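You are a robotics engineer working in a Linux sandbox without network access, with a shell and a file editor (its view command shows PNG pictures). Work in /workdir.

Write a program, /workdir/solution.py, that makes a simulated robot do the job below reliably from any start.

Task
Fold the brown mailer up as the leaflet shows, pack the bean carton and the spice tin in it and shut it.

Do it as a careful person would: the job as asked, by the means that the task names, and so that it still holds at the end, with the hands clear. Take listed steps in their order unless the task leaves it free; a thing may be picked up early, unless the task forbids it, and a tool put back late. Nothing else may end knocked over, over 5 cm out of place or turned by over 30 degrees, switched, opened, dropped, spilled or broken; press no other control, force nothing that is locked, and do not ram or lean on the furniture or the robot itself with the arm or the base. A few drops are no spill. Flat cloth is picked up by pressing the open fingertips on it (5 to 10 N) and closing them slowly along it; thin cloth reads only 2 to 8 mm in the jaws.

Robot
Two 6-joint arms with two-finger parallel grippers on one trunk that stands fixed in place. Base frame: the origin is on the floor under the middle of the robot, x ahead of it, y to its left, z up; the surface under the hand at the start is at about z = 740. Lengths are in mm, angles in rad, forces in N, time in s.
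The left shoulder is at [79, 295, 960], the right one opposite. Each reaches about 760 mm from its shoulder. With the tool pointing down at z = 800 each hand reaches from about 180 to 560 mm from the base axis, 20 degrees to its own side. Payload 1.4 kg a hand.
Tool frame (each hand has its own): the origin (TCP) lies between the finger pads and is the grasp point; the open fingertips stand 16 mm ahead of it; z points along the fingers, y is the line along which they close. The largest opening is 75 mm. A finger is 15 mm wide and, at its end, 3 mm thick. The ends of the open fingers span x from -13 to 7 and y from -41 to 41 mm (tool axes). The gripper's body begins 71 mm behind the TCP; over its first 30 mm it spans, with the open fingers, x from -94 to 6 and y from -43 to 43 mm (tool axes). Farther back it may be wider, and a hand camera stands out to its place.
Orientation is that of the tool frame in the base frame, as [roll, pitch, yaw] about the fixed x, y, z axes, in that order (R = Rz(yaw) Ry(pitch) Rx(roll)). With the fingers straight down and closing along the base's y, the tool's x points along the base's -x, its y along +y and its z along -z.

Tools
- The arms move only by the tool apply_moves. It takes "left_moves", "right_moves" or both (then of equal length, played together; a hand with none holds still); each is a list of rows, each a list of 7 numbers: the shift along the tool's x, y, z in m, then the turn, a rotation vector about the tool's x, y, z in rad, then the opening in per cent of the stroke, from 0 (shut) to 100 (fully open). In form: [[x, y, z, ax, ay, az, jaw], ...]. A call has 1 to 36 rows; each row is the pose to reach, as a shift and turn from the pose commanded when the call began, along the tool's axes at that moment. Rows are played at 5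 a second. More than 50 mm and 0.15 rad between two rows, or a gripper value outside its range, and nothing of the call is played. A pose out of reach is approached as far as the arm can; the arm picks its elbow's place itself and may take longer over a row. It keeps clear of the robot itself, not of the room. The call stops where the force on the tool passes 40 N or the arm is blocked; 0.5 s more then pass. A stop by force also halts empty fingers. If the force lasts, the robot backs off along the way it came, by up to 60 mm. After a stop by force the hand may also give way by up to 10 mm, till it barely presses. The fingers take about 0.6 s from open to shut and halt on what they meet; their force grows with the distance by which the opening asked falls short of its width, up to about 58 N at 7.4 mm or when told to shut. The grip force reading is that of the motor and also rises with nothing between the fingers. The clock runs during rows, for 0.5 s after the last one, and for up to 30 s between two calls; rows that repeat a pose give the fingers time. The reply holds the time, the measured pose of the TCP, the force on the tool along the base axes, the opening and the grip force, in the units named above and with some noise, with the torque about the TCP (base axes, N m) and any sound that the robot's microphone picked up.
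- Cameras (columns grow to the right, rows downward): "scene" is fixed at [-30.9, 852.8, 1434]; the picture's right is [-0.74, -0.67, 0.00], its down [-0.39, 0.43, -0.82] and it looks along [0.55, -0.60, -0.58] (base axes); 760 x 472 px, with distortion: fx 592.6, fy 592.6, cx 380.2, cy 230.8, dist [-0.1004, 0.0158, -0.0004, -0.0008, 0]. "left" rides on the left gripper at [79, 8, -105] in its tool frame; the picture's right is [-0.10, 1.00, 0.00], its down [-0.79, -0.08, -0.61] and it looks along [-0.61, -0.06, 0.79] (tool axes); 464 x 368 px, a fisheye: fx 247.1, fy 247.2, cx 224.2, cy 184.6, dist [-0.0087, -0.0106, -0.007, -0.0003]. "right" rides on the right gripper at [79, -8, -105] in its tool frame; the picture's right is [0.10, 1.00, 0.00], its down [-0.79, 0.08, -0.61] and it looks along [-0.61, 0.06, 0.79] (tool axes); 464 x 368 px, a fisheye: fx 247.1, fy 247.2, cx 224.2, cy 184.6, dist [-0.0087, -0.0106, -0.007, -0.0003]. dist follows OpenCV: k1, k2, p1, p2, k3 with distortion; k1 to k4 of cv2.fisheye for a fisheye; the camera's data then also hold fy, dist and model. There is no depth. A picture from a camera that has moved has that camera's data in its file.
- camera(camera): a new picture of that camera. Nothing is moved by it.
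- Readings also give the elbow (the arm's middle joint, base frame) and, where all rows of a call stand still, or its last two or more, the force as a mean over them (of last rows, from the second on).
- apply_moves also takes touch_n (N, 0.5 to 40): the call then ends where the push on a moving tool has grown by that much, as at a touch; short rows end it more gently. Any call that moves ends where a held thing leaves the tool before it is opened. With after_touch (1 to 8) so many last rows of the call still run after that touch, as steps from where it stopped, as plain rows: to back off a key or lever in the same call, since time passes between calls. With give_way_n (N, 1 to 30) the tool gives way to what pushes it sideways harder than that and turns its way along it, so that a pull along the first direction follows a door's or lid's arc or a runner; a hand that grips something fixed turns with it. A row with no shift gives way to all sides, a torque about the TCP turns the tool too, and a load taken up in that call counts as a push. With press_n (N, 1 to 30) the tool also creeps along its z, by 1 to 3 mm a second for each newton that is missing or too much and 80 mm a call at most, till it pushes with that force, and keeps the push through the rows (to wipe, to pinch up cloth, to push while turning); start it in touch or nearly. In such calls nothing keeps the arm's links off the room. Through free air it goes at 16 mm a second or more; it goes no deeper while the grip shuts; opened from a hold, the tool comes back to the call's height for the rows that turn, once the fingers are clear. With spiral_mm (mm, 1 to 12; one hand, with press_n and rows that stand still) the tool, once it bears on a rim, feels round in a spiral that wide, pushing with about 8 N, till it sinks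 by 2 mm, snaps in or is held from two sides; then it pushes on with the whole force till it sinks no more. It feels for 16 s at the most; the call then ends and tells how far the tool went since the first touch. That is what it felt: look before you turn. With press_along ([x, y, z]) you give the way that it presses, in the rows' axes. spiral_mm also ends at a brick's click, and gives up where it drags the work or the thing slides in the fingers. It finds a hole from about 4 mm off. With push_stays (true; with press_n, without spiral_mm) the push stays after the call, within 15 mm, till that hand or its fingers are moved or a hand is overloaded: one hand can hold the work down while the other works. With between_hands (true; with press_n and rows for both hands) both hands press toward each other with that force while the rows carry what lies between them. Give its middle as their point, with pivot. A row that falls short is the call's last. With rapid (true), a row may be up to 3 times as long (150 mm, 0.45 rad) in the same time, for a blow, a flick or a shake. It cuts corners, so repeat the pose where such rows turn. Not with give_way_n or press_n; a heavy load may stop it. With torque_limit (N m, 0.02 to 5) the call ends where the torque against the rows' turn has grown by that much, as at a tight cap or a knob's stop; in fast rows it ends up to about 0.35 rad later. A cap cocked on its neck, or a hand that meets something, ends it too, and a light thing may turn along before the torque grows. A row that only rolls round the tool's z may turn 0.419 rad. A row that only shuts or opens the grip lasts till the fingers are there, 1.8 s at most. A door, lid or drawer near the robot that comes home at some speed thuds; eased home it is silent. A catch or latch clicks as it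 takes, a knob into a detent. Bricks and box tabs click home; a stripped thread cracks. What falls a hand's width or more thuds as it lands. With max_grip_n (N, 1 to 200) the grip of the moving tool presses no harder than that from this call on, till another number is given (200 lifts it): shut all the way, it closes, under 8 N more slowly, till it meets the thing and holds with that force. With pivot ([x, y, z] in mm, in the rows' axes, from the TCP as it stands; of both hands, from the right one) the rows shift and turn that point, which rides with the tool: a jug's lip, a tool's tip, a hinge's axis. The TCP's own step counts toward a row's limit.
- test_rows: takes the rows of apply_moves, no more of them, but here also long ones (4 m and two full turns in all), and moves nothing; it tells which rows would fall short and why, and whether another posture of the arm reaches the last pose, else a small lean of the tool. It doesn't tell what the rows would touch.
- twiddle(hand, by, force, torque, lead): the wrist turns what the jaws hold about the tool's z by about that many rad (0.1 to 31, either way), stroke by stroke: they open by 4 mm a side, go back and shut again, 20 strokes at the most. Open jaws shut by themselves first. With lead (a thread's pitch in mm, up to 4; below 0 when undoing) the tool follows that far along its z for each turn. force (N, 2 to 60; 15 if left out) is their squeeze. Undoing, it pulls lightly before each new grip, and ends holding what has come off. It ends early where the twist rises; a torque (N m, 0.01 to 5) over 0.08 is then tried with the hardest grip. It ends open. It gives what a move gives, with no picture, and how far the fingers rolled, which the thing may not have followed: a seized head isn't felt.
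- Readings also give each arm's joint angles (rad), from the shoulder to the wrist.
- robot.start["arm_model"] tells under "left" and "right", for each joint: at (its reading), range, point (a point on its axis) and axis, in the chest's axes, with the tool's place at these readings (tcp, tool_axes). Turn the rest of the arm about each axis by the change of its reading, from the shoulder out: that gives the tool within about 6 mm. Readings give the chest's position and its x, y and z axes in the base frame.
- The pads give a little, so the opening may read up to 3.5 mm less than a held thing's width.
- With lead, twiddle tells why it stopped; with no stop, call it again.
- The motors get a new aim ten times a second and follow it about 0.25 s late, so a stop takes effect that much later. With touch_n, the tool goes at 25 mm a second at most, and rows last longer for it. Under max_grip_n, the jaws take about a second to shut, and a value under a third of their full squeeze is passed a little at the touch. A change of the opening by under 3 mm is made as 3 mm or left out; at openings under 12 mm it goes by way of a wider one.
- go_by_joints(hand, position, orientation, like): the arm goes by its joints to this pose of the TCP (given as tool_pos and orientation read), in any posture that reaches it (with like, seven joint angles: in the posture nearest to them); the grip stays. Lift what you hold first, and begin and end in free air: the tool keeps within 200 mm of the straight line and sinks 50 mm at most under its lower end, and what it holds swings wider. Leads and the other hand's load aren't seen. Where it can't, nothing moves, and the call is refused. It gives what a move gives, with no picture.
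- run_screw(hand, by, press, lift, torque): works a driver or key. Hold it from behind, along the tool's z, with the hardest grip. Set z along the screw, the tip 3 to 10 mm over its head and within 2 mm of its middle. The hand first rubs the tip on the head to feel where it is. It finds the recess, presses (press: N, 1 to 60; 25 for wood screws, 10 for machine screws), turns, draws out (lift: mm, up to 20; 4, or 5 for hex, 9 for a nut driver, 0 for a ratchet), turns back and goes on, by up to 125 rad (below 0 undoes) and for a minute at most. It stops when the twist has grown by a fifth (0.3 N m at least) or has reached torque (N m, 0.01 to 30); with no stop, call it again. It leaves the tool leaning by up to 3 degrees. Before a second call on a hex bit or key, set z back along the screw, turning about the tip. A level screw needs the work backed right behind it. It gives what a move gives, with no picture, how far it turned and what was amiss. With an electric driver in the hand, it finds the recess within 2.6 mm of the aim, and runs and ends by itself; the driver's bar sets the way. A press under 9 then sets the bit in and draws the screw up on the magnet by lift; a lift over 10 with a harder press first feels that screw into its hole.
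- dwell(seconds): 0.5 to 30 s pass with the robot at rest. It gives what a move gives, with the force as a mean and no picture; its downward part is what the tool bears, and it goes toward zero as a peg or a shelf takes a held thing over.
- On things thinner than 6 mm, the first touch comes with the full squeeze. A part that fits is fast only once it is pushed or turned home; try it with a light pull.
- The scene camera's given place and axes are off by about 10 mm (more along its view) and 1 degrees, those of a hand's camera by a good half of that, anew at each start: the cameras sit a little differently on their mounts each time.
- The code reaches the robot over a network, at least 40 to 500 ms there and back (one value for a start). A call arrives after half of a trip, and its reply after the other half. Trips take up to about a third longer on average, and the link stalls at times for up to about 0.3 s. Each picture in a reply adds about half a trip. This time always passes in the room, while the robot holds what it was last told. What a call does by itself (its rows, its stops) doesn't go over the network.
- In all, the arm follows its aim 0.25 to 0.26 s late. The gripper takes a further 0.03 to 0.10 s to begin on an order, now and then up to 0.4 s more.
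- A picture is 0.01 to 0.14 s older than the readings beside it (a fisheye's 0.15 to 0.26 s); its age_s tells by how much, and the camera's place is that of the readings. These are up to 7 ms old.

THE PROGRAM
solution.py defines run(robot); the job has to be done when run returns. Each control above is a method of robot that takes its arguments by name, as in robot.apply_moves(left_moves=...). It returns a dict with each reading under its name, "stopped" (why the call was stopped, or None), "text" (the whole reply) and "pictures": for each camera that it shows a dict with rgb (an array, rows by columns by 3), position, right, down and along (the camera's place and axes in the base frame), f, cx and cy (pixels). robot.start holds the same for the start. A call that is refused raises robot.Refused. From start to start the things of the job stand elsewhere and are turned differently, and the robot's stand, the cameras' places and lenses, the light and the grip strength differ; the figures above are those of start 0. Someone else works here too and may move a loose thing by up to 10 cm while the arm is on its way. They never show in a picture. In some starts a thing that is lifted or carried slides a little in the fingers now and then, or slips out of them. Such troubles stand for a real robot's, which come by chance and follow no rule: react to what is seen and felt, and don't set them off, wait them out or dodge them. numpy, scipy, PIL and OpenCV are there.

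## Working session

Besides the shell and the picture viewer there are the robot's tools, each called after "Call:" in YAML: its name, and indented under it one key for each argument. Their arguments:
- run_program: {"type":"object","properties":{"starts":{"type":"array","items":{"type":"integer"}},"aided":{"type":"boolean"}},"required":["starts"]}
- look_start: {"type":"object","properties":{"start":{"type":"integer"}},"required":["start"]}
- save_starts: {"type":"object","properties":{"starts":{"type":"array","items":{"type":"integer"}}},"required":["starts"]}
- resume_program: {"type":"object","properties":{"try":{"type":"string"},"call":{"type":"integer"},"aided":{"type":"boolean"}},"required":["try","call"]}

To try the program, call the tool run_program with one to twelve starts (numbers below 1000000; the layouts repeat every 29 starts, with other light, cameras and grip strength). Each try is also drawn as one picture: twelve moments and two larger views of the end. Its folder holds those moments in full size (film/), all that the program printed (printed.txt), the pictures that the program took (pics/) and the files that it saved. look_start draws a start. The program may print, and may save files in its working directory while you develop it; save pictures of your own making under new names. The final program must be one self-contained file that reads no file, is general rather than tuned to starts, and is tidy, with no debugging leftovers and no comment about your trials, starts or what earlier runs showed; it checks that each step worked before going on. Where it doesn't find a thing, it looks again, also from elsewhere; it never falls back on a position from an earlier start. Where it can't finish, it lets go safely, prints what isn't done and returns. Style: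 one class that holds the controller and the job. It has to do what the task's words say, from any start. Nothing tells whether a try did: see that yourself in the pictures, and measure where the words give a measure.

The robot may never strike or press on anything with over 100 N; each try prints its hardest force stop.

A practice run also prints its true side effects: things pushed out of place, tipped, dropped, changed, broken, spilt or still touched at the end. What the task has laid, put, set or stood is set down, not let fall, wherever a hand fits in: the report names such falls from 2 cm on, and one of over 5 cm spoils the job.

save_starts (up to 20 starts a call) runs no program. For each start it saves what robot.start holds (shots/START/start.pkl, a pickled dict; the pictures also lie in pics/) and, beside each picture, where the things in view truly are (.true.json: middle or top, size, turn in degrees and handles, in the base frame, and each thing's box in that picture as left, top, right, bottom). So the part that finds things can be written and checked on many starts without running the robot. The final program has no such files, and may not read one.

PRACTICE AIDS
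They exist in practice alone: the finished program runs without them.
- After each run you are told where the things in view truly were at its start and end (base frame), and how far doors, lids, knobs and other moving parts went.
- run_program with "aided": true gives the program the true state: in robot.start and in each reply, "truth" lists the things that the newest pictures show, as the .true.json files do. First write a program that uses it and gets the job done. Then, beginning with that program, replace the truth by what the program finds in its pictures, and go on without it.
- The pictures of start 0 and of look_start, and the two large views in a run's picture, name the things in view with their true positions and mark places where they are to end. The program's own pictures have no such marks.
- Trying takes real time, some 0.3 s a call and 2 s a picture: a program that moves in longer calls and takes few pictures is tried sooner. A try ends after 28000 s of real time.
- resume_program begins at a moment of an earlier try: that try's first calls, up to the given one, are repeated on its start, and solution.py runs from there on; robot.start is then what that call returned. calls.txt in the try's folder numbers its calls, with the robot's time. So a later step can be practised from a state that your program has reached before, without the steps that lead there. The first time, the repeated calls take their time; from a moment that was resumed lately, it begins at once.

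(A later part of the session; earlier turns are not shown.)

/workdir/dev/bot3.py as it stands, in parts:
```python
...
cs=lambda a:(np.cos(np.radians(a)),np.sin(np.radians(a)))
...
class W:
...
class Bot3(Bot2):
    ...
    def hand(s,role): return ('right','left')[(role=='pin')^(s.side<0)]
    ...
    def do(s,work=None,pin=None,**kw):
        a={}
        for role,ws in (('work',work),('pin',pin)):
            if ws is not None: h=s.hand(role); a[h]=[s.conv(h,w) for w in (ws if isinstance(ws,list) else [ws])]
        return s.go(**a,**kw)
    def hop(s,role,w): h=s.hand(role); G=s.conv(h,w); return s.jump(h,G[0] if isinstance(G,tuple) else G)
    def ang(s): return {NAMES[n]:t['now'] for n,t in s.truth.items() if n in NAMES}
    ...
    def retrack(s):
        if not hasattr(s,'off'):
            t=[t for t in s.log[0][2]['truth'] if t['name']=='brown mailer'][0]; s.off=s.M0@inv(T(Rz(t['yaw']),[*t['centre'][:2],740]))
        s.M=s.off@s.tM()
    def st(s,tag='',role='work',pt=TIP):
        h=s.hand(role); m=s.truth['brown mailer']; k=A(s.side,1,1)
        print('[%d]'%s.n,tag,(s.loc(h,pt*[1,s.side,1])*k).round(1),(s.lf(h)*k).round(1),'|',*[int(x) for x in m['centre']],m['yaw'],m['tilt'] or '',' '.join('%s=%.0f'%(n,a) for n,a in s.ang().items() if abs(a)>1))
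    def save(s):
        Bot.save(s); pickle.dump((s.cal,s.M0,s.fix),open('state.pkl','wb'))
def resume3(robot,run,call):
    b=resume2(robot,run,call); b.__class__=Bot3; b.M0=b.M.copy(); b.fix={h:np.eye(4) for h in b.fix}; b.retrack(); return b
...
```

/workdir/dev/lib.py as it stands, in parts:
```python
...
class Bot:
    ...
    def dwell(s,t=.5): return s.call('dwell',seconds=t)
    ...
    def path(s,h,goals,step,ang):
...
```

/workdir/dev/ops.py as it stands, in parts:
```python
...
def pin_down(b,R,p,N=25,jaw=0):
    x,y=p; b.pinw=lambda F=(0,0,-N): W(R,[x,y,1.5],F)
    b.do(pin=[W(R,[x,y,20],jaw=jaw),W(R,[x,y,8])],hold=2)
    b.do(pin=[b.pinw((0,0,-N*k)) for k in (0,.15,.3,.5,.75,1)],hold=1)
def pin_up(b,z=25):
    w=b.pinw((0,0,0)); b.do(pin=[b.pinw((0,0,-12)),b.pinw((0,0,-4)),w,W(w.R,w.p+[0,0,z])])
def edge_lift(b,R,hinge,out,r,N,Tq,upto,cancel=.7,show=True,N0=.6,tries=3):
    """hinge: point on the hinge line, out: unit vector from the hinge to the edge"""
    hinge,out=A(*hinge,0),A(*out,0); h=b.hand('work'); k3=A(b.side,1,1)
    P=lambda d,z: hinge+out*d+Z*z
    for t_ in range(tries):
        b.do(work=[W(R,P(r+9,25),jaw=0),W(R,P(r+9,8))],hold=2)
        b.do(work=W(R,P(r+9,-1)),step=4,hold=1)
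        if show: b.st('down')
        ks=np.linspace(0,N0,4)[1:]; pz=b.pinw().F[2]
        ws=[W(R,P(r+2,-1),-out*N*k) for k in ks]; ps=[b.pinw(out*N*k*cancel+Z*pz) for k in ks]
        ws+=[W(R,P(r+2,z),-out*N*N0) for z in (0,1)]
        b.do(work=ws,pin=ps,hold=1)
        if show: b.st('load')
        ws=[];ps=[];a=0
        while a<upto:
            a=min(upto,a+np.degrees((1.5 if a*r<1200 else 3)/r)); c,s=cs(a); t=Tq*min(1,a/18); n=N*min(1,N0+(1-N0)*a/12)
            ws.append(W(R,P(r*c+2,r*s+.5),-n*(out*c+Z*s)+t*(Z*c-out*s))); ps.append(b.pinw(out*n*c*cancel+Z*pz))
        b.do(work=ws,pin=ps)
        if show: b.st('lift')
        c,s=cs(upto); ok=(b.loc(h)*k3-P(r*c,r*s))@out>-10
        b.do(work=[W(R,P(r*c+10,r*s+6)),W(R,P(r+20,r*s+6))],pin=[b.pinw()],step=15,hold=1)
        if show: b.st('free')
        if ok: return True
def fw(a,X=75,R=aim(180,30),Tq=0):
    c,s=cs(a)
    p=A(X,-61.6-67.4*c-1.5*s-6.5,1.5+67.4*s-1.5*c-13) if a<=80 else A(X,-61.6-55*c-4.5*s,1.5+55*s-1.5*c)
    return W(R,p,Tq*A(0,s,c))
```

```bash
cd /workdir; cat dev/box.py; cat dev/coll.py; cat dev/vis.py; cat dev/cal.py; cat dev/mont.py
```

```text
from coll import *
def mirror(P): return [(-x,y) for x,y in P[::-1]]
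def both(P): return P+mirror(P)
# name: parent, point on hinge, axis, outline
PAN={'base':(None,None,None,both([(103.3,-61.6),(103.3,61.6)])),
 'front':('base',(0,-61.6),(-1,0),both([(10,-129),(100,-129),(100,-61.6)])),
 'back':('base',(0,61.7),(1,0),both([(100,61.7),(100,129.6)])),
 'lid':('back',(0,129.6),(1,0),both([(92,129.6),(92,249.3)])),
 'tuck':('lid',(0,249.3),(1,0),both([(86,249.3),(86,292),(81,304),(69,310.5)]))}
SIDE={'fear':('front',100,[(100,-128),(131,-125),(155.5,-112),(155.5,-67),(100,-66)]),
 'bear':('back',100,[(100,66),(155.5,67),(155.5,112),(131,125),(100,128)]),
 'wing':('lid',92,[(92,133),(110,140.5),(122,150),(133,162),(143,175),(149,185),(149,222),(92,243)]),
 'outer':('base',103.3,[(103.3,-62),(171.3,-62),(171.3,62),(103.3,62)]),
 'top':('outer',171.3,[(171.3,-58.5),(178,-58.5),(178,58.5),(171.3,58.5)]),
 'inner':('top',178,[(178,-58.5),(242,-55.7),(242,-45),(245,-42),(245,-23),(242,-20),(242,20),(245,23),(245,42),(242,45),(242,55.7),(178,58.5)])}
for n,(p,x,P) in SIDE.items():
    for s,sg in (('R',1),('L',-1)): PAN[n+s]=(p+s if p in SIDE else p,(sg*x,0),(0,-sg),P if sg>0 else mirror(P))
def panels(ang):
    F={}
    for n,(p,h,a,P) in PAN.items():
        if p is None: F[n]=T(None,[0,0,1.5]); continue
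        R=rv(A(*a,0)*np.radians(ang.get(n,0))); h=A(*h,0); F[n]=F[p]@T(R,h-R@h)
    return F
def pdist(P,poly):
    poly=np.array(poly,float); a=poly; b=np.roll(poly,-1,0); d=b-a; v=P[:,None,:2]-a
    t=np.clip((v*d).sum(-1)/(d*d).sum(-1),0,1); e=np.linalg.norm(v-t[...,None]*d,axis=-1).min(1)
    cr=((a[:,1]>P[:,None,1])!=(b[:,1]>P[:,None,1]))&(P[:,None,0]<a[:,0]+d[:,0]*(P[:,None,1]-a[:,1])/np.where(d[:,1]==0,1e-9,d[:,1]))
    return np.hypot(np.where(cr.sum(1)%2==1,0,e),P[:,2])-1.5
def handpts(jaw):
    g=jaw*.375; out={}; zs=np.arange(16,-57,-3.)
    xi=np.interp(-zs,[-16,-12,0,20,40,55],[3,-3.5,-15,-29,-46,-94]); th=np.interp(-zs,[-16,-11,0,10,20,40,56],[2.8,3.8,5.8,7.3,11,19.3,25])
    P=[(x,s*(g+t),z) for z,x0,t0 in zip(zs,xi,th) for x in np.linspace(x0,6.5,int((6.5-x0)/4)+2) for s in (1,-1) for t in (0,t0)]
    P=np.array(P); out['tip']=(P[P[:,2]>4],0); out['fing']=(P[P[:,2]<=4],0)
    out['body']=(np.array([(x,y,z) for x in np.linspace(-94,6,15) for y in np.linspace(-43,43,13) for z in np.linspace(-71,-101,5) if x in(-94,6) or abs(y)==43 or z in(-71,-101)]),0)
    out['cam']=(np.array([(x,0,-120) for x in range(0,91,6)]),17); out['mot']=(np.array([(-44,0,z) for z in range(-110,-180,-10)]),30)
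    return out
def check(h,G,jaw,ang,M,lim=12,q0=None):
    q,e=K[h].ik(M@G,q0)
    if e>.2: return 'UNREACH %.0f q%s'%(e,np.degrees(q).round(0))
    parts={k:(xf(G,P),r) for k,(P,r) in handpts(jaw).items()}; C=centres(h,q)
    parts['wrist']=(xf(inv(M),C[6:13]),SP[6:13,4]-3); o=[]
    for n,F in panels(ang).items():
        for k,(P,r) in parts.items():
            d=(pdist(xf(inv(F),P),PAN[n][3])-r).min()
            if d<(lim if k not in('tip','fing') else 5) : o.append('%s-%s %.0f'%(k,n,d))
    for k in ('body','cam','wrist'):
        P,r=parts[k]
        if (P[:,2]-r).min()<lim: o.append('%s-table %.0f'%(k,(P[:,2]-r).min()))
        W=xf(M,P); d=(np.hypot(np.maximum(W[:,0]-135,0),np.maximum(np.maximum(885-W[:,2],W[:,2]-925),0))-r).min()
        if d<25: o.append('%s-shelf %.0f'%(k,d))
    m=np.degrees(np.minimum(q-K[h].rng[:,0],K[h].rng[:,1]-q))
    if m.min()<10: o.append('J%d lim %.0f'%(m.argmin()+1,m.min()))
    return ' | '.join(o)
from scipy.spatial import cKDTree
_gap=gap
def gap(L,R,M=np.eye(4),jl=0,jr=0):
    g=_gap(L,R,M)
    if g<-500: return g
    a,b=handpts(jl),handpts(jr)
    for P,r in a.values():
        t=cKDTree(xf(L,P))
        for Q,r2 in b.values(): g=min(g,t.query(xf(R,Q))[0].min()-r-r2-5)
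    return round(g)
from lib import *
SP=np.load('/workdir/dev/spheres.npy'); FI=SP[:,0].astype(int)
_am=pickle.load(open('/workdir/shots/12/start.pkl','rb'))['arm_model']; K={h:Kin(_am[h]) for h in ('left','right')}
def frames(h,q):
    M,pt,ax=K[h].fk(q,links=True); sg=1 if h=='left' else -1
    F=[]
    for a,b_,y in ((1,2,ax[1]),(2,3,ax[2]),(3,4,ax[3])):
        x=unit(pt[b_]-pt[a]); y=unit(y-x*(x@y)); F.append(T(np.c_[x,y,np.cross(x,y)],pt[a]))
    z=M[:3,2]; x=unit(ax[4]-z*(z@ax[4])); F.append(T(np.c_[x,np.cross(z,x),z],pt[5]))
    F.append(M@np.diag([1,sg,1,1.])); return np.array(F)
def centres(h,q):
    F=frames(h,q)[FI]; return np.einsum('sij,sj->si',F[:,:3,:3],SP[:,1:4])+F[:,:3,3]
def gapq(ql,qr):
    a,b=centres('left',ql),centres('right',qr)
    return (np.linalg.norm(a[:,None]-b[None],axis=-1)-SP[:,4,None]-SP[None,:,4]).min()
def gap(L,R,M=np.eye(4)):
    ql,e1=K['left'].ik(M@L); qr,e2=K['right'].ik(M@R)
    if e1>.2: return -1000
    if e2>.2: return -2000
    return round(gapq(ql,qr))
from lib import *
from scipy.ndimage import map_coordinates
def brown(pic):
    im=cv2.GaussianBlur(pic['rgb'].astype('f4'),(0,0),.7)+4
    return np.log(im[...,0]/im[...,2]),im.mean(-1)
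HALF=[(10,-129),(100,-129),None,(101,-128),(131,-125),(155.5,-112),(155.5,-67),None,(159,-62),(170,-62),None,(174,-58.5),(242,-55.7),(242,-46),None,(245,-41),(245,-24),None,(242,-18),(242,18),None,(245,24),(245,41),None,(242,46),(242,55.7),(174,58.5),None,(170,62),(159,62),None,(155.5,67),(155.5,112),(131,125),(112,127),None,(110,140.5),(122,150),(133,162),(143,175),(149,185),(149,222),(96,241.5),None,(86,254),(86,292),(81,304),(69,310.5),(0,310.5)]
def samples(half,ds=4):
    P=[];N=[]
    for a,b in zip(half,half[1:]):
        if a is None or b is None: continue
        a,b=A(*a),A(*b);l=np.linalg.norm(b-a);n=max(1,int(l/ds));d=(b-a)/l
        for i in range(n): P.append(a+(b-a)*(i+.5)/n);N.append([d[1],-d[0]])
    P,N=np.array(P),np.array(N)
    P=np.r_[P,P*[-1,1]];N=np.r_[N,N*[-1,1]]
    return np.c_[P,0*P[:,0]+2.],np.c_[N,0*P[:,0]]
def fit_flat(pic,C,half=None,wins=(24,12,6,3,3),show=None):
    """C: box->camera"""
    P,N=samples(half or HALF); S,V=brown(pic); H,Wd=S.shape
    for w in wins:
        uv=project(pic,xf(C,P)); n=project(pic,xf(C,P+N*.5))-uv
        tg=project(pic,xf(C,P+np.cross(N,[0,0,.5])))-uv; tg/=np.linalg.norm(tg,axis=1)[:,None]
        m=np.c_[tg[:,1],-tg[:,0]]; m*=np.sign((m*n).sum(1))[:,None]
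        t=np.arange(-w-3,w+3.1,.5); Q=uv[:,None]+m[:,None]*t[None,:,None]
        s=map_coordinates(S,[Q[...,1],Q[...,0]],order=1,cval=np.nan);v=map_coordinates(V,[Q[...,1],Q[...,0]],order=1,cval=np.nan)
        g=s[:,:-12]+s[:,2:-10]+s[:,4:-8]-s[:,8:-4]-s[:,10:-2]-s[:,12:]; g/=3
        g[~(v[:,12:]>v[:,:-12]*.9)]=0; g=np.nan_to_num(g)
        k=np.argmax(g*(1-.3*np.abs(t[6:-6])/w),1); i=np.arange(len(P)); kk=np.clip(k,1,g.shape[1]-2)
        a,b_,c=g[i,kk-1],g[i,kk],g[i,kk+1]; off=t[6:-6][kk]+.5*np.clip(.5*(a-c)/np.minimum(a-2*b_+c,-1e-6),-1,1)
        ok=(b_>.15)&(k==kk); tgt=uv+m*off[:,None]
        for it in range(4):
            f=lambda x:((project(pic,xf(T(rv(x[3:]),x[:3])@C,P[ok]))-tgt[ok])*m[ok]).sum(1)
            r=f(np.zeros(6)); Jm=np.stack([(f(np.eye(6)[j]*1e-4)-r)/1e-4 for j in range(6)],1)
            wt=1/(1+(r/max(.7,w/4))**2)
            x=-np.linalg.solve(Jm.T@(Jm*wt[:,None])+np.diag([1e-2]*3+[3e2]*3),Jm.T@(wt*r)); C=T(rv(x[3:]),x[:3])@C
    return C,int((np.abs(r)<1).sum()),float(np.median(np.abs(r)))
def rect(pic,C,s=3,x0=-260,x1=260,y0=-145,y1=325,z=2.):
    X,Y=np.meshgrid(np.arange(x0,x1,1/s),np.arange(y1,y0,-1/s)); Pc=xf(C,np.stack([X,Y,0*X+z],-1))
    uv=project(pic,Pc).astype('f4'); return cv2.remap(pic['rgb'][...,::-1].copy(),uv[...,0],uv[...,1],cv2.INTER_CUBIC)
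from vis import *
from scipy.optimize import least_squares
def twist(x): return T(rv(x[3:6]),x[:3])
def untwist(M): return np.r_[M[:3,3],logr(M[:3,:3])]
ZI=A(12,5,0,-10,-20,-30,-40); XI=A(-3.5,-11,-15.4,-22.2,-28.8,-35.5,-42.6)
ZO=A(14.5,11,5,0,-10,-20,-30,-40,-50,-56); TO=A(2.95,3.8,4.8,5.8,7.3,10.9,15.15,19.3,23.4,24.85)
def finger_model(g=37.5):
    zi=np.arange(10,-40,-2.); zo=np.arange(14,-56,-2.); P=[];Tg=[];N=[]
    for s in (1,-1):
        fi=lambda z:np.c_[np.interp(-z,-ZI,XI),0*z+s*g,z]; fo=lambda z:np.c_[0*z+6.5,s*(g+np.interp(-z,-ZO,TO)),z]
        P+=[fi(zi),fo(zo),[[5,s*(g+1),16.35]]*3]; Tg+=[fi(zi-.5)-fi(zi),fo(zo-.5)-fo(zo),[[0,.5,0]]*3]; N+=[np.tile([0,-s,0],(len(zi),1)),np.tile([0,s,0],(len(zo),1)),[[0,0,1]]*3]
    return np.concatenate(P),np.concatenate(Tg),np.concatenate(N).astype(float)
def fsearch(pic,V,C,mod,w):
    P,Tg,N=mod; uv=project(pic,xf(C,P)); tg=project(pic,xf(C,P+Tg))-uv; tg/=np.linalg.norm(tg,axis=1)[:,None]
    m=np.c_[tg[:,1],-tg[:,0]]; m*=np.sign((m*(project(pic,xf(C,P+N))-uv)).sum(1))[:,None]
    t=np.arange(-w-1.5,w+1.6,.5); Q=uv[:,None]+m[:,None]*t[None,:,None]
    v=map_coordinates(V,[Q[...,1],Q[...,0]],order=1,mode='nearest'); g=v[:,6:]+v[:,5:-1]+v[:,4:-2]-v[:,2:-4]-v[:,1:-5]-v[:,:-6]
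    k=np.argmax(g,1);i=np.arange(len(P));kk=np.clip(k,1,g.shape[1]-2);a,b,c=g[i,kk-1],g[i,kk],g[i,kk+1]
    off=t[3:-3][kk]+.5*np.clip(.5*(a-c)/np.minimum(a-2*b+c,-1e-6),-1,1)
    return uv+m*off[:,None],m,(k==kk)&(b>25)
def fit_mount(pics,nominal):
    """nominal: camera in tool. returns x with true = twist(x)@nominal"""
    V=np.median([cv2.GaussianBlur(p['rgb'].astype('f4').mean(-1),(0,0),.6) for p in pics],0); pic=pics[0]; mod=finger_model(); x=np.zeros(6)
    for w in (28,14,7,3,3):
        tgt,m,ok=fsearch(pic,V,inv(twist(x)@nominal),mod,w)
        f=lambda x:np.r_[((project(pic,xf(inv(twist(x)@nominal),mod[0]))-tgt)*m).sum(1)*ok,x/[6,6,6,.012,.012,.012]*1.5]
        r=least_squares(f,x,loss='cauchy',f_scale=max(.7,w/4),x_scale=[1,1,1,.01,.01,.01]); x=r.x
    return x,r.jac.T@r.jac,(np.abs(r.fun[:-6])[ok]<.7).sum()
def flat_info(pic,C):
    P,N=samples(HALF); uv=project(pic,xf(C,P)); H,W=pic['rgb'].shape[:2]; S,V=brown(pic)
    ui=project(pic,xf(C,P-4*N)); uo=project(pic,xf(C,P+4*N)); g=lambda I,u: map_coordinates(I,[u[:,1],u[:,0]],order=1,cval=np.nan)
    ok=(g(S,ui)-g(S,uo)>.2)&(g(V,uo)>g(V,ui)*.9); tg=project(pic,xf(C,P+np.cross(N,[0,0,.5])))-uv; tg/=np.linalg.norm(tg,axis=1)[:,None]; m=np.c_[tg[:,1],-tg[:,0]]
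    Jm=np.stack([((project(pic,xf(twist(np.eye(6)[j]*1e-4)@C,P))-uv)*m).sum(1)[ok]/1e-4 for j in range(6)],1)
    cov=inv(Jm.T@Jm/1.5**2+np.diag([1e-4]*3+[1.]*3))+np.diag([.4**2]*3+[.0015**2]*3)
    return np.linalg.cholesky(inv(cov)).T
SQ=np.radians([.7,.7,.9,1.5,2,2.5])
class Cal:
    def __init__(s,kin,nominal): s.kin=kin; s.nominal=nominal; s.dq=np.zeros(6); s.mx=np.zeros(6)
    def true(s,Tr,q,dq=None): return s.kin.fk(q+(s.dq if dq is None else dq))@inv(s.kin.fk(q))@Tr
    def cam(s,pic,q,dq=None,mx=None): return s.true(camT(pic)@inv(s.nominal),q,dq)@twist(s.mx if mx is None else mx)@s.nominal
def bundle(cals,obs,mounts,M0):
    hs=list(cals)
    def res(p):
        M=M0@T(rv([0,0,p[2]]),[p[0],p[1],0]); out=[]
        for i,h in enumerate(hs):
            dq,mx=p[3+12*i:9+12*i],p[9+12*i:15+12*i]
            out+=[dq/SQ,mounts[h][1]@(mx-mounts[h][0])]
            for pic,q,C,Lw in obs[h]: out.append(Lw@untwist(inv(cals[h].cam(pic,q,dq,mx))@M@inv(C)))
        return np.concatenate(out)
    p0=np.concatenate([np.zeros(3)]+[np.r_[np.zeros(6),mounts[h][0]] for h in hs])
    r=least_squares(res,p0,loss='soft_l1',f_scale=1.5,x_scale=[1,1,.01]+([.01]*6+[1]*3+[.01]*3)*len(hs)); p=r.x
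    for i,h in enumerate(hs): cals[h].dq,cals[h].mx=p[3+12*i:9+12*i],p[9+12*i:15+12*i]
    return M0@T(rv([0,0,p[2]]),[p[0],p[1],0]),r
def mount_obs(pics,nominal):
    x,I,n=fit_mount(pics,nominal); cov=inv(I)*.6**2+np.diag([.3**2]*3+[.002**2]*3)
    return x,np.linalg.cholesky(inv(cov)).T,n
import sys,cv2,glob,numpy as np
# mont.py run pattern scale cols [from] [to]
run,pat,sc,cols=sys.argv[1],sys.argv[2],float(sys.argv[3]),int(sys.argv[4])
d=glob.glob('/workdir/runs/%s*'%run)[0]
fs=sorted(f for p in pat.split(',') for f in glob.glob(d+'/'+p))
a=int(sys.argv[5]) if len(sys.argv)>5 else 0; z=int(sys.argv[6]) if len(sys.argv)>6 else None
fs=fs[a:z]; ims=[]
for f in fs:
    i=cv2.imread(f); i=cv2.resize(i,None,fx=sc,fy=sc,interpolation=cv2.INTER_CUBIC if sc>1 else cv2.INTER_AREA)
    if ('left' in f or 'right' in f) and '/pics/' in f: i=i[::-1,::-1].copy()
    cv2.putText(i,f.split('/')[-1][:-4],(5,18),0,.6,(0,0,255),2); ims.append(i)
H=max(i.shape[0] for i in ims);W=max(i.shape[1] for i in ims)
ims=[cv2.copyMakeBorder(i,0,H-i.shape[0],0,W-i.shape[1],0) for i in ims]
while len(ims)%cols: ims.append(ims[0]*0)
cv2.imwrite('/workdir/tmp/m.png',np.vstack([np.hstack(ims[i:i+cols]) for i in range(0,len(ims),cols)]))
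```

```bash
cd /workdir; sed -e 's/R=aim(180,25)/R=aim(180,15)/; s/67.4,16,5.5,50/67.4,13,5.5,50/' runs/029_start12/solution.py > solution.py; cat solution.py; ls start0 start0/pics tmp | head -80
```

```text
import sys; sys.path.insert(0,'/workdir/dev')
from ops import *
def run(robot):
    b=resume3(robot,'013',38)
    b.do(pin=W(aim(30,25),[-50,0,25]))
    R=aim(180,15); b.hop('work',W(R,[22,-138,40]))
    pin_down(b,aim(-10,40),(-25,30))
    edge_lift(b,R,(22,-61.6),(0,-1),67.4,13,5.5,50)
    b.save()
    if b.ang()['front']<15: return
    b.do(work=W(aim(180,30),[75,-145,12]),hold=1)
    for top in (90,110,130,150,165):
        b.do(work=[fw(a,Tq=min(5.5,(a-20)/10)) for a in np.arange(25,top+1,5)],hold=2); b.st(top)
        b.do(work=[fw(a) for a in np.arange(top-10,24,-10)],hold=1); b.st('rest')
    b.dwell(15); b.st('later')
    b.save()
start0:
pics

start0/pics:
000_left.json
000_left.png
000_right.json
000_right.png
000_scene.json
000_scene.png

tmp:
S.npy
a.png
b.png
c.png
c1.py
c2.py
c3.py
c4.py
cal.pkl
cal1.py
cal2.py
cal3.py
cal4.py
collB.pkl
fing.py
g.py
k.py
lay.py
m.png
o.py
reach.py
top.py
```

View /workdir/start0/pics/000_scene.png

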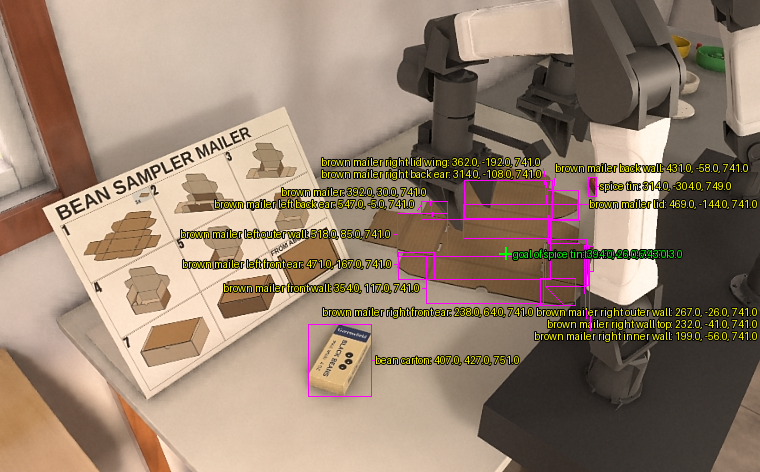

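Call:
resume_program:
  try: "013_start12"
  call: 38
  aided: true

```text
start 12: the program ran to its end; ended at 105 s after 19 calls; force stops 0; side effects: sampler is still touched; picture: runs/032_start12/film.png
truly, at the start (base frame, mm): brown mailer middle [376.0, -12.0, 741.0], turned -94.0 degrees; bean carton middle [499.0, 350.0, 751.0], turned -21.0 degrees; brown mailer inside top [380.0, -13.0, 743.0], turned -94.0 degrees; spice tin middle [559.0, -252.0, 749.0], turned -167.0 degrees; brown mailer right inner wall middle [361.0, -223.0, 741.0], turned to 0.0 degrees (shut 90.0, open 0.0); brown mailer right wall top middle [364.0, -187.0, 741.0], turned to 0.0 degrees (shut 90.0, open 0.0); brown mailer right outer wall middle [367.0, -149.0, 741.0], turned to 0.0 degrees (shut 90.0, open 0.0); brown mailer right front ear middle [273.0, -133.0, 741.0], turned to -0.0 degrees (shut 90.0, open 0.0); brown mailer left inner wall middle [391.0, 199.0, 741.0], turned to 0.0 degrees (shut 90.0, open 0.0); brown mailer right back ear middle [461.0, -146.0, 741.0], turned to 0.0 degrees (shut 90.0, open 0.0); brown mailer left wall top middle [388.0, 162.0, 741.0], turned to 0.0 degrees (shut 90.0, open 0.0); brown mailer left front ear middle [291.0, 122.0, 741.0], turned to -0.0 degrees (shut 90.0, open 0.0)
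truly, at the end (base frame, mm): brown mailer middle [379.0, -13.0, 741.0], turned -93.0 degrees; bean carton middle [499.0, 350.0, 751.0], turned -21.0 degrees; brown mailer inside top [383.0, -13.0, 743.0], turned -93.0 degrees; spice tin middle [559.0, -252.0, 749.0], turned -167.0 degrees; brown mailer back wall middle [474.0, -18.0, 742.0], turned to 0.0 degrees (shut 90.0, open 0.0); brown mailer front wall middle [284.0, -8.0, 742.0], turned to 0.0 degrees (shut 90.0, open 0.0); brown mailer left outer wall middle [385.0, 124.0, 742.0], turned to 0.0 degrees (shut 90.0, open 0.0); brown mailer left back ear middle [479.0, 110.0, 742.0], turned to 0.0 degrees (shut 90.0, open 0.0); brown mailer right front ear middle [278.0, -136.0, 742.0], turned to -0.0 degrees (shut 90.0, open 0.0); brown mailer left wall top middle [387.0, 162.0, 742.0], turned to 0.0 degrees (shut 90.0, open 0.0); brown mailer left front ear middle [291.0, 119.0, 742.0], turned to 0.0 degrees (shut 90.0, open 0.0); brown mailer lid middle [568.0, -22.0, 742.0], turned to -0.0 degrees (shut 90.0, open 0.0); brown mailer left inner wall middle [389.0, 198.0, 742.0], turned to 0.0 degrees (shut 90.0, open 0.0); brown mailer right back ear middle [467.0, -145.0, 742.0], turned to 0.0 degrees (shut 90.0, open 0.0); brown mailer right outer wall middle [372.0, -150.0, 742.0], turned to 0.1 degrees (shut 90.0, open 0.0); brown mailer left lid wing middle [574.0, 95.0, 742.0], turned to 0.0 degrees (shut 90.0, open 0.0)
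truly, parts that move: brown mailer right inner wall turns from 90 (shut) to 0 (open) degrees: 0 at the start, 0 to 0 on the way, -0 at the end; brown mailer right wall top turns from 90 (shut) to 0 (open) degrees: 0 at the start, 0 to 0 on the way, -0 at the end; brown mailer right outer wall turns from 90 (shut) to 0 (open) degrees: 0 at the start, 0 to 0.1 on the way, 0.1 at the end; brown mailer right front ear turns from 90 (shut) to 0 (open) degrees: -0 at the start, -0 to -0 on the way, -0 at the end; brown mailer left inner wall turns from 90 (shut) to 0 (open) degrees: 0 at the start, 0 to 0 on the way, 0 at the end; brown mailer right back ear turns from 90 (shut) to 0 (open) degrees: 0 at the start, 0 to 0 on the way, 0 at the end; brown mailer left wall top turns from 90 (shut) to 0 (open) degrees: 0 at the start, 0 to 0 on the way, 0 at the end; brown mailer left front ear turns from 90 (shut) to 0 (open) degrees: -0 at the start, -0 to -0 on the way, 0 at the end
[44] down [  22.9 -137.1    0.7] [-0.1 -0.5  1.4] | 376 -12 741 -94.0  
[45] load [  24.1 -130.4    1. ] [-0.8 -4.4 -0.2] | 376 -12 741 -94.0  
[46] lift [ 13.2 -65.9  55.1] [-0.5 -0.  -2.6] | 377 -12 741 -93.0  
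[47] free [  23.8 -149.7   55.9] [-1.2  1.4 -1.2] | 377 -12 741 -93.0  
[49] down [  22.2 -138.5    0.4] [ 0.2 -0.8  1.4] | 377 -12 741 -93.0  
[50] load [  22.  -128.6    1. ] [-3.4 -5.6 -1.7] | 377 -12 741 -93.0  
[51] lift [ 12.8 -65.1  55.9] [ 0.6 -1.1 -1. ] | 378 -13 741 -93.0  
[52] free [  24.5 -150.    57.3] [-2.   1.7 -0.6] | 378 -13 741 -93.0  
[54] down [  22.3 -139.     0.6] [ 0.8 -0.   1.7] | 378 -13 741 -93.0  
[55] load [  22.  -128.7    0.6] [-3.  -4.   1.2] | 378 -13 741 -93.0  
[56] lift [ 13.8 -66.8  55.8] [-1.1 -0.6 -1.6] | 379 -13 741 -93.0  
[57] free [  24.3 -149.1   57. ] [-2.   1.7 -0.9] | 379 -13 741 -93.0
```

```bash
cd /workdir; for r in 014 016 018 020 022; do echo "== $r"; tail -n +3 runs/${r}_start12/solution.py | cut -c1-190 | head -24; tail -n 14 runs/${r}_start12/printed.txt | cut -c1-150; done
```

```text
== 014
def run(robot):
    b=resume2(robot,'013',38); b.fix['right']=np.eye(4)
    R,pt,jaw=la(90,0),A(5,3,16),0
    b.jump('right',at(R,[246,0,40],pt))
    b.go(right=(at(R,[246,0,8],pt),jaw),hold=3); b.look('right',pt,True)
    b.go(right=at(R,[246,0,-1.5],pt),step=4,hold=2)
    b.go(right=at(R,[232,0,-1.5],pt),step=4,hold=2)
    b.go(right=[at(R,[232-z*z/200,0,z],pt) for z in np.arange(0,21,1.5)]); b.angles()
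    for x,z in [(226,32),(218,44),(208,54),(195,62),(180,68),(165,70),(150,66),(140,55),(135,45)]:
        b.go(right=at(R,[x,0,z],pt),step=4); print(x,z,b.loc('right',pt),b.lf('right'),end=''); b.angles()
    b.pic('scene')
    for x in (120,105,95):
        b.go(right=at(R,[x,0,45],pt),step=8,hold=2); print(x,b.loc('right',pt),b.lf('right'),end=''); b.angles()
        b.pic('scene')
        b.go(right=at(R,[200,0,30],pt),step=20,hold=2); b.angles()
    b.dwell(5); b.angles(); b.dwell(20); b.angles()
    b.pic('scene');b.pic('left')
    b.save()
195 62 [207.76  -0.66  61.17] [ 3.69  0.28 -0.9 ]    [376.0, -12.0, 741.0] -94.0 0 {'riw': 14.9, 'rwt': 43.2}
180 68 [190.08  -0.85  69.22] [ 3.99 -2.41  2.5 ]    [376.0, -12.0, 741.0] -94.0 0 {'riw': 14.9, 'rwt': 58.8}
165 70 [173.55  -1.26  72.41] [ 2.19 -1.14  6.8 ]    [376.0, -12.0, 741.0] -94.0 0 {'riw': 14.4, 'rwt': 72.9}
150 66 [150.49  -1.29  70.29] [ 0.5  -1.27  5.9 ]    [376.0, -12.0, 741.0] -94.0 0 {'riw': 12.8, 'rwt': 93.4}
140 55 [143.98  -3.14  56.16] [ 2.17 -2.14  0.8 ]    [376.0, -12.0, 741.0] -94.0 0 {'riw': 9.6, 'rwt': 106.2}
135 45 [138.32  -3.64  46.97] [ 2.82 -2.9   1.4 ]    [376.0, -12.0, 741.0] -94.0 0 {'riw': 9.1, 'rwt': 116.1}
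120 [123.78  -2.16  45.36] [ 3.31 -2.7   0.95]    [376.0, -12.0, 741.0] -94.0 0 {'riw': 8.8, 'rwt': 126.8, 'row': 5.1}
    [376.0, -12.0, 741.0] -94.0 0 {'riw': 1.9, 'rwt': 74.0}
105 [109.74   0.52  46.04] [ 2.8  -2.33  1.09]    [376.0, -12.0, 741.0] -94.0 0 {'riw': 7.5, 'rwt': 134.9, 'row': 5.9}
    [376.0, -12.0, 741.0] -94.0 0 {'riw': 1.4, 'rwt': 75.5}
95 [95.04  1.96 45.34] [ 1.88 -2.42  0.83]    [376.0, -12.0, 741.0] -94.0 0 {'riw': 0.6, 'rwt': 76.4, 'row': 0.8}
    [376.0, -12.0, 741.0] -94.0 0 {'riw': -2.7, 'rwt': 40.3}
    [376.0, -12.0, 741.0] -94.0 0 {'riw': -2.7, 'rwt': 40.3}
    [376.0, -13.0, 741.0] -94.0 0 {'riw': -2.7, 'rwt': 40.5}
== 016
def run(robot):
    b=resume2(robot,'013',38); b.fix['right']=np.eye(4)
    RL=la(30,30)
    b.go(left=[at(RL,[-50,0,15]),at(RL,[-85,35,15])],hold=2); b.go(left=at(RL,[-85,35,-4]),step=4,hold=1)
    R,pt,jaw=la(180,0),A(5,0,16),0; X=70
    b.jump('right',at(R,[X,-136,40],pt))
    b.go(right=(at(R,[X,-136,8],pt),jaw),hold=3); print(b.look('right',pt))
    b.go(right=at(R,[X,-136,-5],pt),step=4,hold=2); print(b.loc('right',pt),b.lf('right'))
    b.go(right=[at(R,[X,-120,-4],pt)]+[at(R,[X,-120,z],pt) for z in np.arange(-4,3,.5)],step=4,hold=0); print(b.loc('right',pt),b.lf('right'))
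    P=lambda r,a: at(R,[X,-61.6-r*np.cos(np.radians(a)),r*np.sin(np.radians(a))],pt)
    b.go(right=[P(58,a) for a in np.arange(4,21,2)]); b.angles()
    if b.truth['front wall']['now']<3: b.save(); return
    for a in (30,40,50,60):
        b.go(right=P(58,a),step=4); print(a,b.loc('right',pt),b.lf('right'),end=''); b.angles()
    for a in (70,90,110,130,150,160,170):
        b.go(right=[P(50,x) for x in np.arange(50,a+1,10)],step=12,hold=2); print(a,b.loc('right',pt),b.lf('right'),end=''); b.angles()
        b.go(right=[P(50,x) for x in np.arange(a,9,-10)],step=20,hold=2); b.angles()
        if a in (90,130): b.dwell(10); b.angles()
        if a==150: b.pic('scene');b.pic('left')
    b.dwell(5); b.angles(); b.dwell(20); b.angles()
    b.pic('scene');b.pic('left')
    b.save()
(array([  67.89, -135.5 ,    7.36]), array([-2.83,  0.99, -1.76]), 84)
[  71.41 -136.83   -1.27] [ 0.9  -1.38 11.54]
[  73.89 -126.46    1.12] [-1.38 -0.3  -2.2 ]
    [382.0, -15.0, 741.0] -92.0 0 {}
== 018
def run(robot):
    b=resume2(robot,'013',38); b.fix['right']=np.eye(4)
    RL=la(60,15); X=-25
    b.go(left=[at(la(30,25),[-50,0,25]),at(RL,[X,100,12])],hold=2)
    R,pt,jaw=la(180,0),A(5,0,16),0
    b.jump('right',at(R,[X,-136,40],pt))
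    b.go(right=(at(R,[X,-136,8],pt),jaw),hold=3)
    b.go(left=at(RL,[X,100,-10]),step=4,hold=1); print(b.loc('left'),b.lf('left')); b.angles()
    b.go(right=at(R,[X,-136,-4],pt),step=4,hold=2); print(b.loc('right',pt),b.lf('right'))
    b.go(right=[at(R,[X,-121,-3],pt)]+[at(R,[X,-121,z],pt) for z in np.arange(-3,3,.5)],step=4,hold=0); print(b.loc('right',pt),b.lf('right'),b.lf('left'))
    P=lambda r,a: at(R,[X,-61.6-r*np.cos(np.radians(a)),r*np.sin(np.radians(a))],pt)
    b.go(right=[P(59,a) for a in np.arange(4,21,2)]); b.angles()
    if b.truth['front wall']['now']<3: b.save(); return
    for a in (30,40,50,60):
        b.go(right=P(58,a),step=4); print(a,b.loc('right',pt),b.lf('right'),end=''); b.angles()
    print('CALL',b.n)
    for a in (70,90,110,130,150,160,170):
        b.go(right=[P(50,x) for x in np.arange(50,a+1,10)],step=12,hold=2); print(a,b.loc('right',pt),b.lf('right'),end=''); b.angles()
        b.go(right=[P(50,x) for x in np.arange(a,9,-10)],step=20,hold=2); b.angles()
        if a in (90,130): b.dwell(10); b.angles()
    b.dwell(5); b.angles(); b.dwell(20); b.angles()
    b.save()
    ~~~~~~^^^^^^^^^^^^^^^^^^^^^^^^^^^^^^
  File "/workdir/dev/bot2.py", line 23, in jump
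    def jump(s,h,G): return s.joint(h,s.tocmd(h,s.M@G))
                            ~~~~~~~^^^^^^^^^^^^^^^^^^^^
  File "/workdir/dev/lib.py", line 94, in joint
    r=s.call('go_by_joints',hand=h,position=list(G[:3,3]),orientation=list(R2rpy(G[:3,:3]))); s.cmd[h]=G.copy(); s.log[-1][3][h]=G.copy(); return r
  File "/workdir/dev/lib.py", line 86, in call
    r=getattr(s.r,name)(**kw); s.n+=1; s.note(r,name,kw); return r
           ~~~~~~~~~~~~^^
Refused: it found no way there; nothing moved
== 020
def rows(C,Gs): return [[float(x) for x in [*((inv(C)@G)[:3,3]/1000),*logr((inv(C)@G)[:3,:3]),0]] for G in Gs]
def run(robot):
    b=Bot(robot); rng=np.random.default_rng(1); out=[]
    b.move(left=(None,0),right=(None,0),hold=2)
    home={h:T(aim(-sg*20,10),[330,sg*330,850]) for h,sg in (('left',1),('right',-1))}
    for h in home: b.joint(h,home[h])
    def ori(h,p):
        sg=1 if h=='left' else -1; rad=np.degrees(np.arctan2(p[1]-sg*300,p[0]-60))
        az=rng.uniform(-100,100); tl=rng.uniform(-15,70)*(rng.random()<.75)
        return aim(rad+az,tl,az+rng.uniform(-115,115))
    t0=time.time()
    while time.time()-t0<1100:
        a,o=(('left','right'),('right','left'))[rng.integers(2)]; sg=1 if a=='left' else -1
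        p=A(rng.uniform(220,480),sg*rng.uniform(-120,150),rng.uniform(750,860)); La=T(ori(a,p),p)
        qa,e=b.kin[a].ik(La)
        if e>.1: continue
        p2=p+rng.normal(0,1,3)*[50,20,30]; p2[2]=max(p2[2],750); R2=ori(o,p2)
        d=unit(A(rng.normal(0,.6),-sg,abs(rng.normal(0,.3)))); S=T(R2,p2+d*300); G=T(R2,p2)
        q1,e1=b.kin[o].ik(S)
        if e1>.1: continue
        q2,e2=b.kin[o].ik(T(R2,p2+d*100),q1)
        if e2>.1: continue
        try: r=robot.test_rows(**{a+'_moves':rows(b.cmd[a],[La,La]),o+'_moves':rows(b.cmd[o],[S,G])})
        except robot.Refused as x: print(x); continue
3024
== 022
def run(robot):
    b=resume2(robot,'013',38); b.fix['right']=np.eye(4)
    RL=la(0,40); X=30; PY=50
    b.go(left=[at(la(30,25),[-50,0,25]),at(RL,[X-10,PY,12])],hold=2)
    R,pt,jaw=la(180,30),A(5,0,16),0
    b.jump('right',at(R,[X,-136,40],pt))
    b.go(right=(at(R,[X,-136,8],pt),jaw),hold=3)
    for z in (-6,-12,-16):
        b.go(left=at(RL,[X-10,PY,z]),step=4,hold=2); print(z,b.loc('left'),b.lf('left'),end=''); b.angles()
    b.go(right=at(R,[X,-136,-2],pt),step=4,hold=2); print(b.loc('right',pt),b.lf('right'))
    b.go(right=[at(R,[X,-121,-1],pt)]+[at(R,[X,-121,z],pt) for z in np.arange(-1,3,.5)],step=4,hold=2); print(b.loc('right',pt),b.lf('right'),b.lf('left'),end=''); b.angles()
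    P=lambda r,a: at(R,[X,-61.6-r*np.cos(np.radians(a)),r*np.sin(np.radians(a))],pt)
    b.go(right=[P(59,a) for a in np.arange(4,21,2)]); b.angles(); b.save()
    if b.truth['front wall']['now']<3: return
    for a in (30,40,50,60):
        b.go(right=P(58,a),step=4,hold=2); print(a,b.loc('right',pt),b.lf('right'),end=''); b.angles()
    print('CALL',b.n)
    for a in (70,90,110,130,150,160,170):
        b.go(right=[P(50,x) for x in np.arange(50,a+1,10)],step=12,hold=2); print(a,b.loc('right',pt),b.lf('right'),end=''); b.angles()
        b.go(right=[P(50,x) for x in np.arange(a,9,-10)],step=20,hold=2); b.angles()
        if a in (90,130): b.dwell(10); b.angles()
    b.dwell(5); b.angles(); b.dwell(20); b.angles()
    b.save()
-6 [21.07 47.8  -0.3 ] [-3.57 -3.8   9.02]    [376.0, -13.0, 741.0] -94.0 0 {}
-12 [24.4  49.44 -1.46] [-5.21 -2.57 14.34]    [378.0, -16.0, 741.0] -94.0 0 {}
-16 [26.73 50.71 -2.05] [-6.95 -3.58 18.6 ]    [379.0, -19.0, 741.0] -94.0 0 {}
[  32.79 -137.55   -0.87] [ 4.35 -1.63 14.82]
[  32.62 -128.07    0.96] [ 1.22 -1.8  -0.79] [-6.48 -3.1  17.55]    [380.0, -19.0, 742.0] -94.0 0 {}
    [380.0, -20.0, 741.0] -94.0 0 {'fw': 1.2}
```

```bash
cd /workdir; cat > solution.py <<'E'
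import sys; sys.path.insert(0,'/workdir/dev')
from ops import *
def lift(b,R,X,N,upto,ds,off,cancel=.7):
    b.retrack()
    hinge,out,r=A(X,-61.6,0),A(0,-1,0),67.4; P=lambda d,z: hinge+out*d+Z*z
    b.do(work=[W(R,P(r+9,20),jaw=0),W(R,P(r+9,8))],hold=1)
    b.do(work=W(R,P(r+9,-1)),step=4,hold=1)
    ks=np.linspace(0,1,5)[1:]; pz=b.pinw().F[2]
    ws=[W(R,P(r+off,-1),-out*N*k) for k in ks]; ps=[b.pinw(out*N*k*cancel+Z*pz) for k in ks]
    b.do(work=ws,pin=ps,hold=2); b.st('load %d'%N)
    ws=[];ps=[];a=0
    while a<upto:
        a=min(upto,a+np.degrees(ds/r)); c,s=cs(a); t=5.5*min(1,a/18); n=N
        ws.append(W(R,P(r*c+off,r*s+.5),-n*(out*c+Z*s)+t*(Z*c-out*s))); ps.append(b.pinw(out*n*c*cancel+Z*pz))
    b.do(work=ws,pin=ps); b.st('lift')
    b.dwell(2); b.st('held')
    c,s=cs(upto)
    b.do(work=[W(R,P(r*c+10,r*s+6)),W(R,P(r+15,r*s+6))],pin=[b.pinw()],step=15,hold=1)
def run(robot):
    b=resume3(robot,'013',38)
    b.do(pin=W(aim(30,25),[-50,0,25]))
    R=aim(180,10); b.hop('work',W(R,[22,-138,40]))
    pin_down(b,aim(-20,40),(15,35),N=27)
    for N in (10,14,18,22): lift(b,R,22,N,14,2,2)
    print('fast'); 
    for N in (10,14): lift(b,R,22,N,14,8,2)
    print('back'); R=aim(270,0); b.do(work=W(R,[22,-140,30]))
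    for N in (10,14,18): lift(b,R,22,N,14,2,1)
    b.save()
E
```

```text
(no output)
```

Call:
resume_program:
  try: "013_start12"
  call: 38
  aided: true

```text
start 12: the program ran to its end; ended at 175 s after 59 calls; force stops 0; side effects: sampler is still touched; picture: runs/033_start12/film.png
truly, at the start (base frame, mm): brown mailer middle [376.0, -12.0, 741.0], turned -94.0 degrees; bean carton middle [499.0, 350.0, 751.0], turned -21.0 degrees; brown mailer inside top [380.0, -13.0, 743.0], turned -94.0 degrees; spice tin middle [559.0, -252.0, 749.0], turned -167.0 degrees; brown mailer right inner wall middle [361.0, -223.0, 741.0], turned to 0.0 degrees (shut 90.0, open 0.0); brown mailer right wall top middle [364.0, -187.0, 741.0], turned to 0.0 degrees (shut 90.0, open 0.0); brown mailer right outer wall middle [367.0, -149.0, 741.0], turned to 0.0 degrees (shut 90.0, open 0.0); brown mailer right front ear middle [273.0, -133.0, 741.0], turned to -0.0 degrees (shut 90.0, open 0.0); brown mailer left inner wall middle [391.0, 199.0, 741.0], turned to 0.0 degrees (shut 90.0, open 0.0); brown mailer right back ear middle [461.0, -146.0, 741.0], turned to 0.0 degrees (shut 90.0, open 0.0); brown mailer left wall top middle [388.0, 162.0, 741.0], turned to 0.0 degrees (shut 90.0, open 0.0); brown mailer left front ear middle [291.0, 122.0, 741.0], turned to -0.0 degrees (shut 90.0, open 0.0)
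truly, at the end (base frame, mm): brown mailer middle [376.0, -13.0, 741.0], turned -94.0 degrees; bean carton middle [499.0, 350.0, 751.0], turned -21.0 degrees; brown mailer inside top [380.0, -13.0, 743.0], turned -94.0 degrees; spice tin middle [559.0, -252.0, 749.0], turned -167.0 degrees; brown mailer back wall middle [472.0, -19.0, 742.0], turned to 0.0 degrees (shut 90.0, open 0.0); brown mailer front wall middle [281.0, -6.0, 742.0], turned to 0.0 degrees (shut 90.0, open 0.0); brown mailer right back ear middle [462.0, -146.0, 742.0], turned to 0.0 degrees (shut 90.0, open 0.0); brown mailer right outer wall middle [367.0, -150.0, 742.0], turned to 0.0 degrees (shut 90.0, open 0.0); brown mailer left back ear middle [479.0, 108.0, 742.0], turned to 0.0 degrees (shut 90.0, open 0.0); brown mailer left outer wall middle [386.0, 125.0, 742.0], turned to 0.0 degrees (shut 90.0, open 0.0); brown mailer lid middle [565.0, -25.0, 742.0], turned to -0.0 degrees (shut 90.0, open 0.0); brown mailer right front ear middle [274.0, -133.0, 742.0], turned to 0.0 degrees (shut 90.0, open 0.0); brown mailer left front ear middle [291.0, 121.0, 742.0], turned to 0.0 degrees (shut 90.0, open 0.0); brown mailer right wall top middle [365.0, -187.0, 742.0], turned to -0.0 degrees (shut 90.0, open 0.0); brown mailer left wall top middle [388.0, 162.0, 742.0], turned to -0.0 degrees (shut 90.0, open 0.0); brown mailer right lid wing middle [558.0, -143.0, 742.0], turned to -0.0 degrees (shut 90.0, open 0.0)
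truly, parts that move: brown mailer right inner wall turns from 90 (shut) to 0 (open) degrees: 0 at the start, 0 to 0 on the way, -0 at the end; brown mailer right wall top turns from 90 (shut) to 0 (open) degrees: 0 at the start, 0 to 0 on the way, -0 at the end; brown mailer right outer wall turns from 90 (shut) to 0 (open) degrees: 0 at the start, 0 to 0 on the way, 0 at the end; brown mailer right front ear turns from 90 (shut) to 0 (open) degrees: -0 at the start, -0 to -0 on the way, 0 at the end; brown mailer left inner wall turns from 90 (shut) to 0 (open) degrees: 0 at the start, 0 to 0 on the way, -0 at the end; brown mailer right back ear turns from 90 (shut) to 0 (open) degrees: 0 at the start, 0 to 0 on the way, 0 at the end; brown mailer left wall top turns from 90 (shut) to 0 (open) degrees: 0 at the start, 0 to 0 on the way, -0 at the end; brown mailer left front ear turns from 90 (shut) to 0 (open) degrees: -0 at the start, -0 to -0 on the way, 0 at the end
 15.9] [-2.8 -8.8 -2.6] | 376 -12 741 -94.0  front=12
[53] held [  22.5 -125.9   16. ] [ -2.8 -10.6  -2.5] | 376 -12 741 -94.0  front=12
[57] load 18 [  23.1 -127.5    0.2] [  0.7 -16.1   5.5] | 376 -12 741 -94.0  
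[58] lift [  22.9 -124.8   15. ] [ -0.6 -15.1  -2.6] | 376 -12 741 -94.0  front=12
[59] held [  23.  -124.6   15.3] [  0.2 -15.7  -2.5] | 376 -12 741 -94.0  front=12
[63] load 22 [  22.3 -125.9    1. ] [  2.8 -20.9   3.9] | 376 -12 741 -94.0  
[64] lift [  22.2 -123.5   14.5] [  0.8 -18.3  -1.4] | 376 -12 741 -94.0  front=11
[65] held [  22.3 -123.4   14.8] [  0.  -18.8  -1.8] | 376 -12 741 -94.0  front=11
fast
[69] load 10 [  22.2 -129.3    0.2] [ 1.1 -9.7  2.8] | 376 -12 741 -94.0  
[70] lift [  22.3 -126.6   15.1] [-2.2 -9.3 -3.3] | 376 -12 742 -94.0  front=12
[71] held [  22.5 -126.6   15.5] [-3.6 -7.8 -2.9] | 376 -12 742 -94.0  front=12
[75] load 14 [  22.9 -128.     0.3] [  2.9 -13.9   1.4] | 376 -12 741 -94.0  
[76] lift [  22.7 -125.5   15.3] [ -0.2 -13.   -3.7] | 376 -12 741 -94.0  front=12
[77] held [  22.8 -125.4   15.7] [ -0.1 -12.8  -2.8] | 377 -12 741 -94.0  front=12
back
  [79] ["right hand out of reach, approached as far as the arm can: row 5 (row 5: the arm would meet the robot's body; "]
  [80] ["right hand out of reach, approached as far as the arm can: row 1 (row 1: the arm would meet the robot's body; "]
  [81] ["right hand out of reach, approached as far as the arm can: row 2 (row 2: the arm would meet the robot's body; "]
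  [82] ["right hand out of reach, approached as far as the arm can: row 1 (row 1: the arm would meet the robot's body; "]
[82] load 10 [  24.7 -142.9   22.7] [1.5 0.4 2. ] | 377 -12 741 -94.0  
[83] lift [  28.9 -137.2   39.8] [-2.   1.6 -1.5] | 377 -12 741 -94.0  
[84] held [  28.9 -137.2   40.2] [-2.1  1.  -1.2] | 377 -12 741 -94.0  
  [86] ["right hand out of reach, approached as far as the arm can: row 2 (row 2: the arm would meet the robot's body; "]
  [87] ["right hand out of reach, approached as far as the arm can: row 2 (row 2: the arm would meet the robot's body; "]
[88] load 14 [  32.9 -132.6   43.7] [ 1.7 -0.9  0.4] | 377 -12 741 -94.0  
[89] lift [  40.3 -127.3   58.7] [-1.4 -0.  -1.3] | 377 -12 741 -94.0  
[90] held [  40.2 -127.2   58.9] [-1.   0.  -1.4] | 376 -12 741 -94.0  
[94] load 18 [  40.  -124.2   46.7] [ 2.2 -1.7  0.9] | 377 -13 741 -94.0  
[95] lift [  46.5 -120.5   61.2] [-1.1  0.3 -1.3] | 376 -13 741 -94.0  
[96] held [  46.6 -120.6   61.4] [-0.8  0.1 -1.4] | 376 -13 741 -94.0
```

```bash
cd /workdir; python - <<'E'
s=open('dev/ops.py').read()
a=s.index('def edge_lift'); z=s.index('def fw(')
s=s[:a]+'''def edge_lift(b,R,hinge,out,r,N,Tq,upto,cancel=.7,show=True,tries=2,ds=4):
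    """hinge: point on the hinge line, out: unit vector from the hinge to the edge"""
    hinge,out=A(*hinge,0),A(*out,0); h=b.hand('work'); k3=A(b.side,1,1)
    P=lambda d,z: hinge+out*d+Z*z
    for t_ in range(tries):
        b.do(work=[W(R,P(r+9,25),jaw=0),W(R,P(r+9,8))],hold=1)
        b.do(work=W(R,P(r+9,-1)),step=4,hold=1)
        ks=np.linspace(0,1,5)[1:]; pz=b.pinw().F[2]
        ws=[W(R,P(r+2,-1),-out*N*k) for k in ks]; ps=[b.pinw(out*N*k*cancel+Z*pz) for k in ks]
        b.do(work=ws,pin=ps,hold=2)
        if show: b.st('load')
        ws=[];ps=[];a=0
        while a<upto:
            a=min(upto,a+np.degrees(ds/r)); c,s=cs(a); t=Tq*min(1,a/18); n=N
            ws.append(W(R,P(r*c+2,r*s+.5),-n*(out*c+Z*s)+t*(Z*c-out*s))); ps.append(b.pinw(out*n*c*cancel+Z*pz))
        b.do(work=ws,pin=ps)
        if show: b.st('lift')
        c,s=cs(upto); ok=(b.loc(h)*k3-P(r*c,r*s))@out>-10
        b.do(work=[W(R,P(r*c+10,r*s+6)),W(R,P(r+20,r*s+6))],pin=[b.pinw()],step=15,hold=1)
        if show: b.st('free')
        if ok: return True
'''+s[z:]
open('dev/ops.py','w').write(s)
E
cat > solution.py <<'E'
import sys; sys.path.insert(0,'/workdir/dev')
from ops import *
def run(robot):
    b=resume3(robot,'013',38)
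    b.do(pin=W(aim(30,25),[-50,0,25]))
    R=aim(180,10); b.hop('work',W(R,[22,-138,40]))
    pin_down(b,aim(-20,40),(15,35),N=27)
    edge_lift(b,R,(22,-61.6),(0,-1),67.4,17,5.5,50)
    b.save()
    if b.ang()['front']<15: return
    pin_up(b,15); pin_down(b,aim(-20,40),(-35,35),N=20)
    b.do(work=W(aim(180,30),[75,-145,12]),hold=1)
    for top in (90,110,130,145,155,165):
        b.do(work=[fw(a,Tq=min(5.5,(a-20)/10)) for a in np.arange(25,top+1,5)],hold=2); b.st(top)
        b.do(work=[fw(a) for a in np.arange(top-10,24,-10)],hold=1); b.st('rest')
    b.dwell(15); b.st('later')
    b.save()
E
```

```text
(no output)
```

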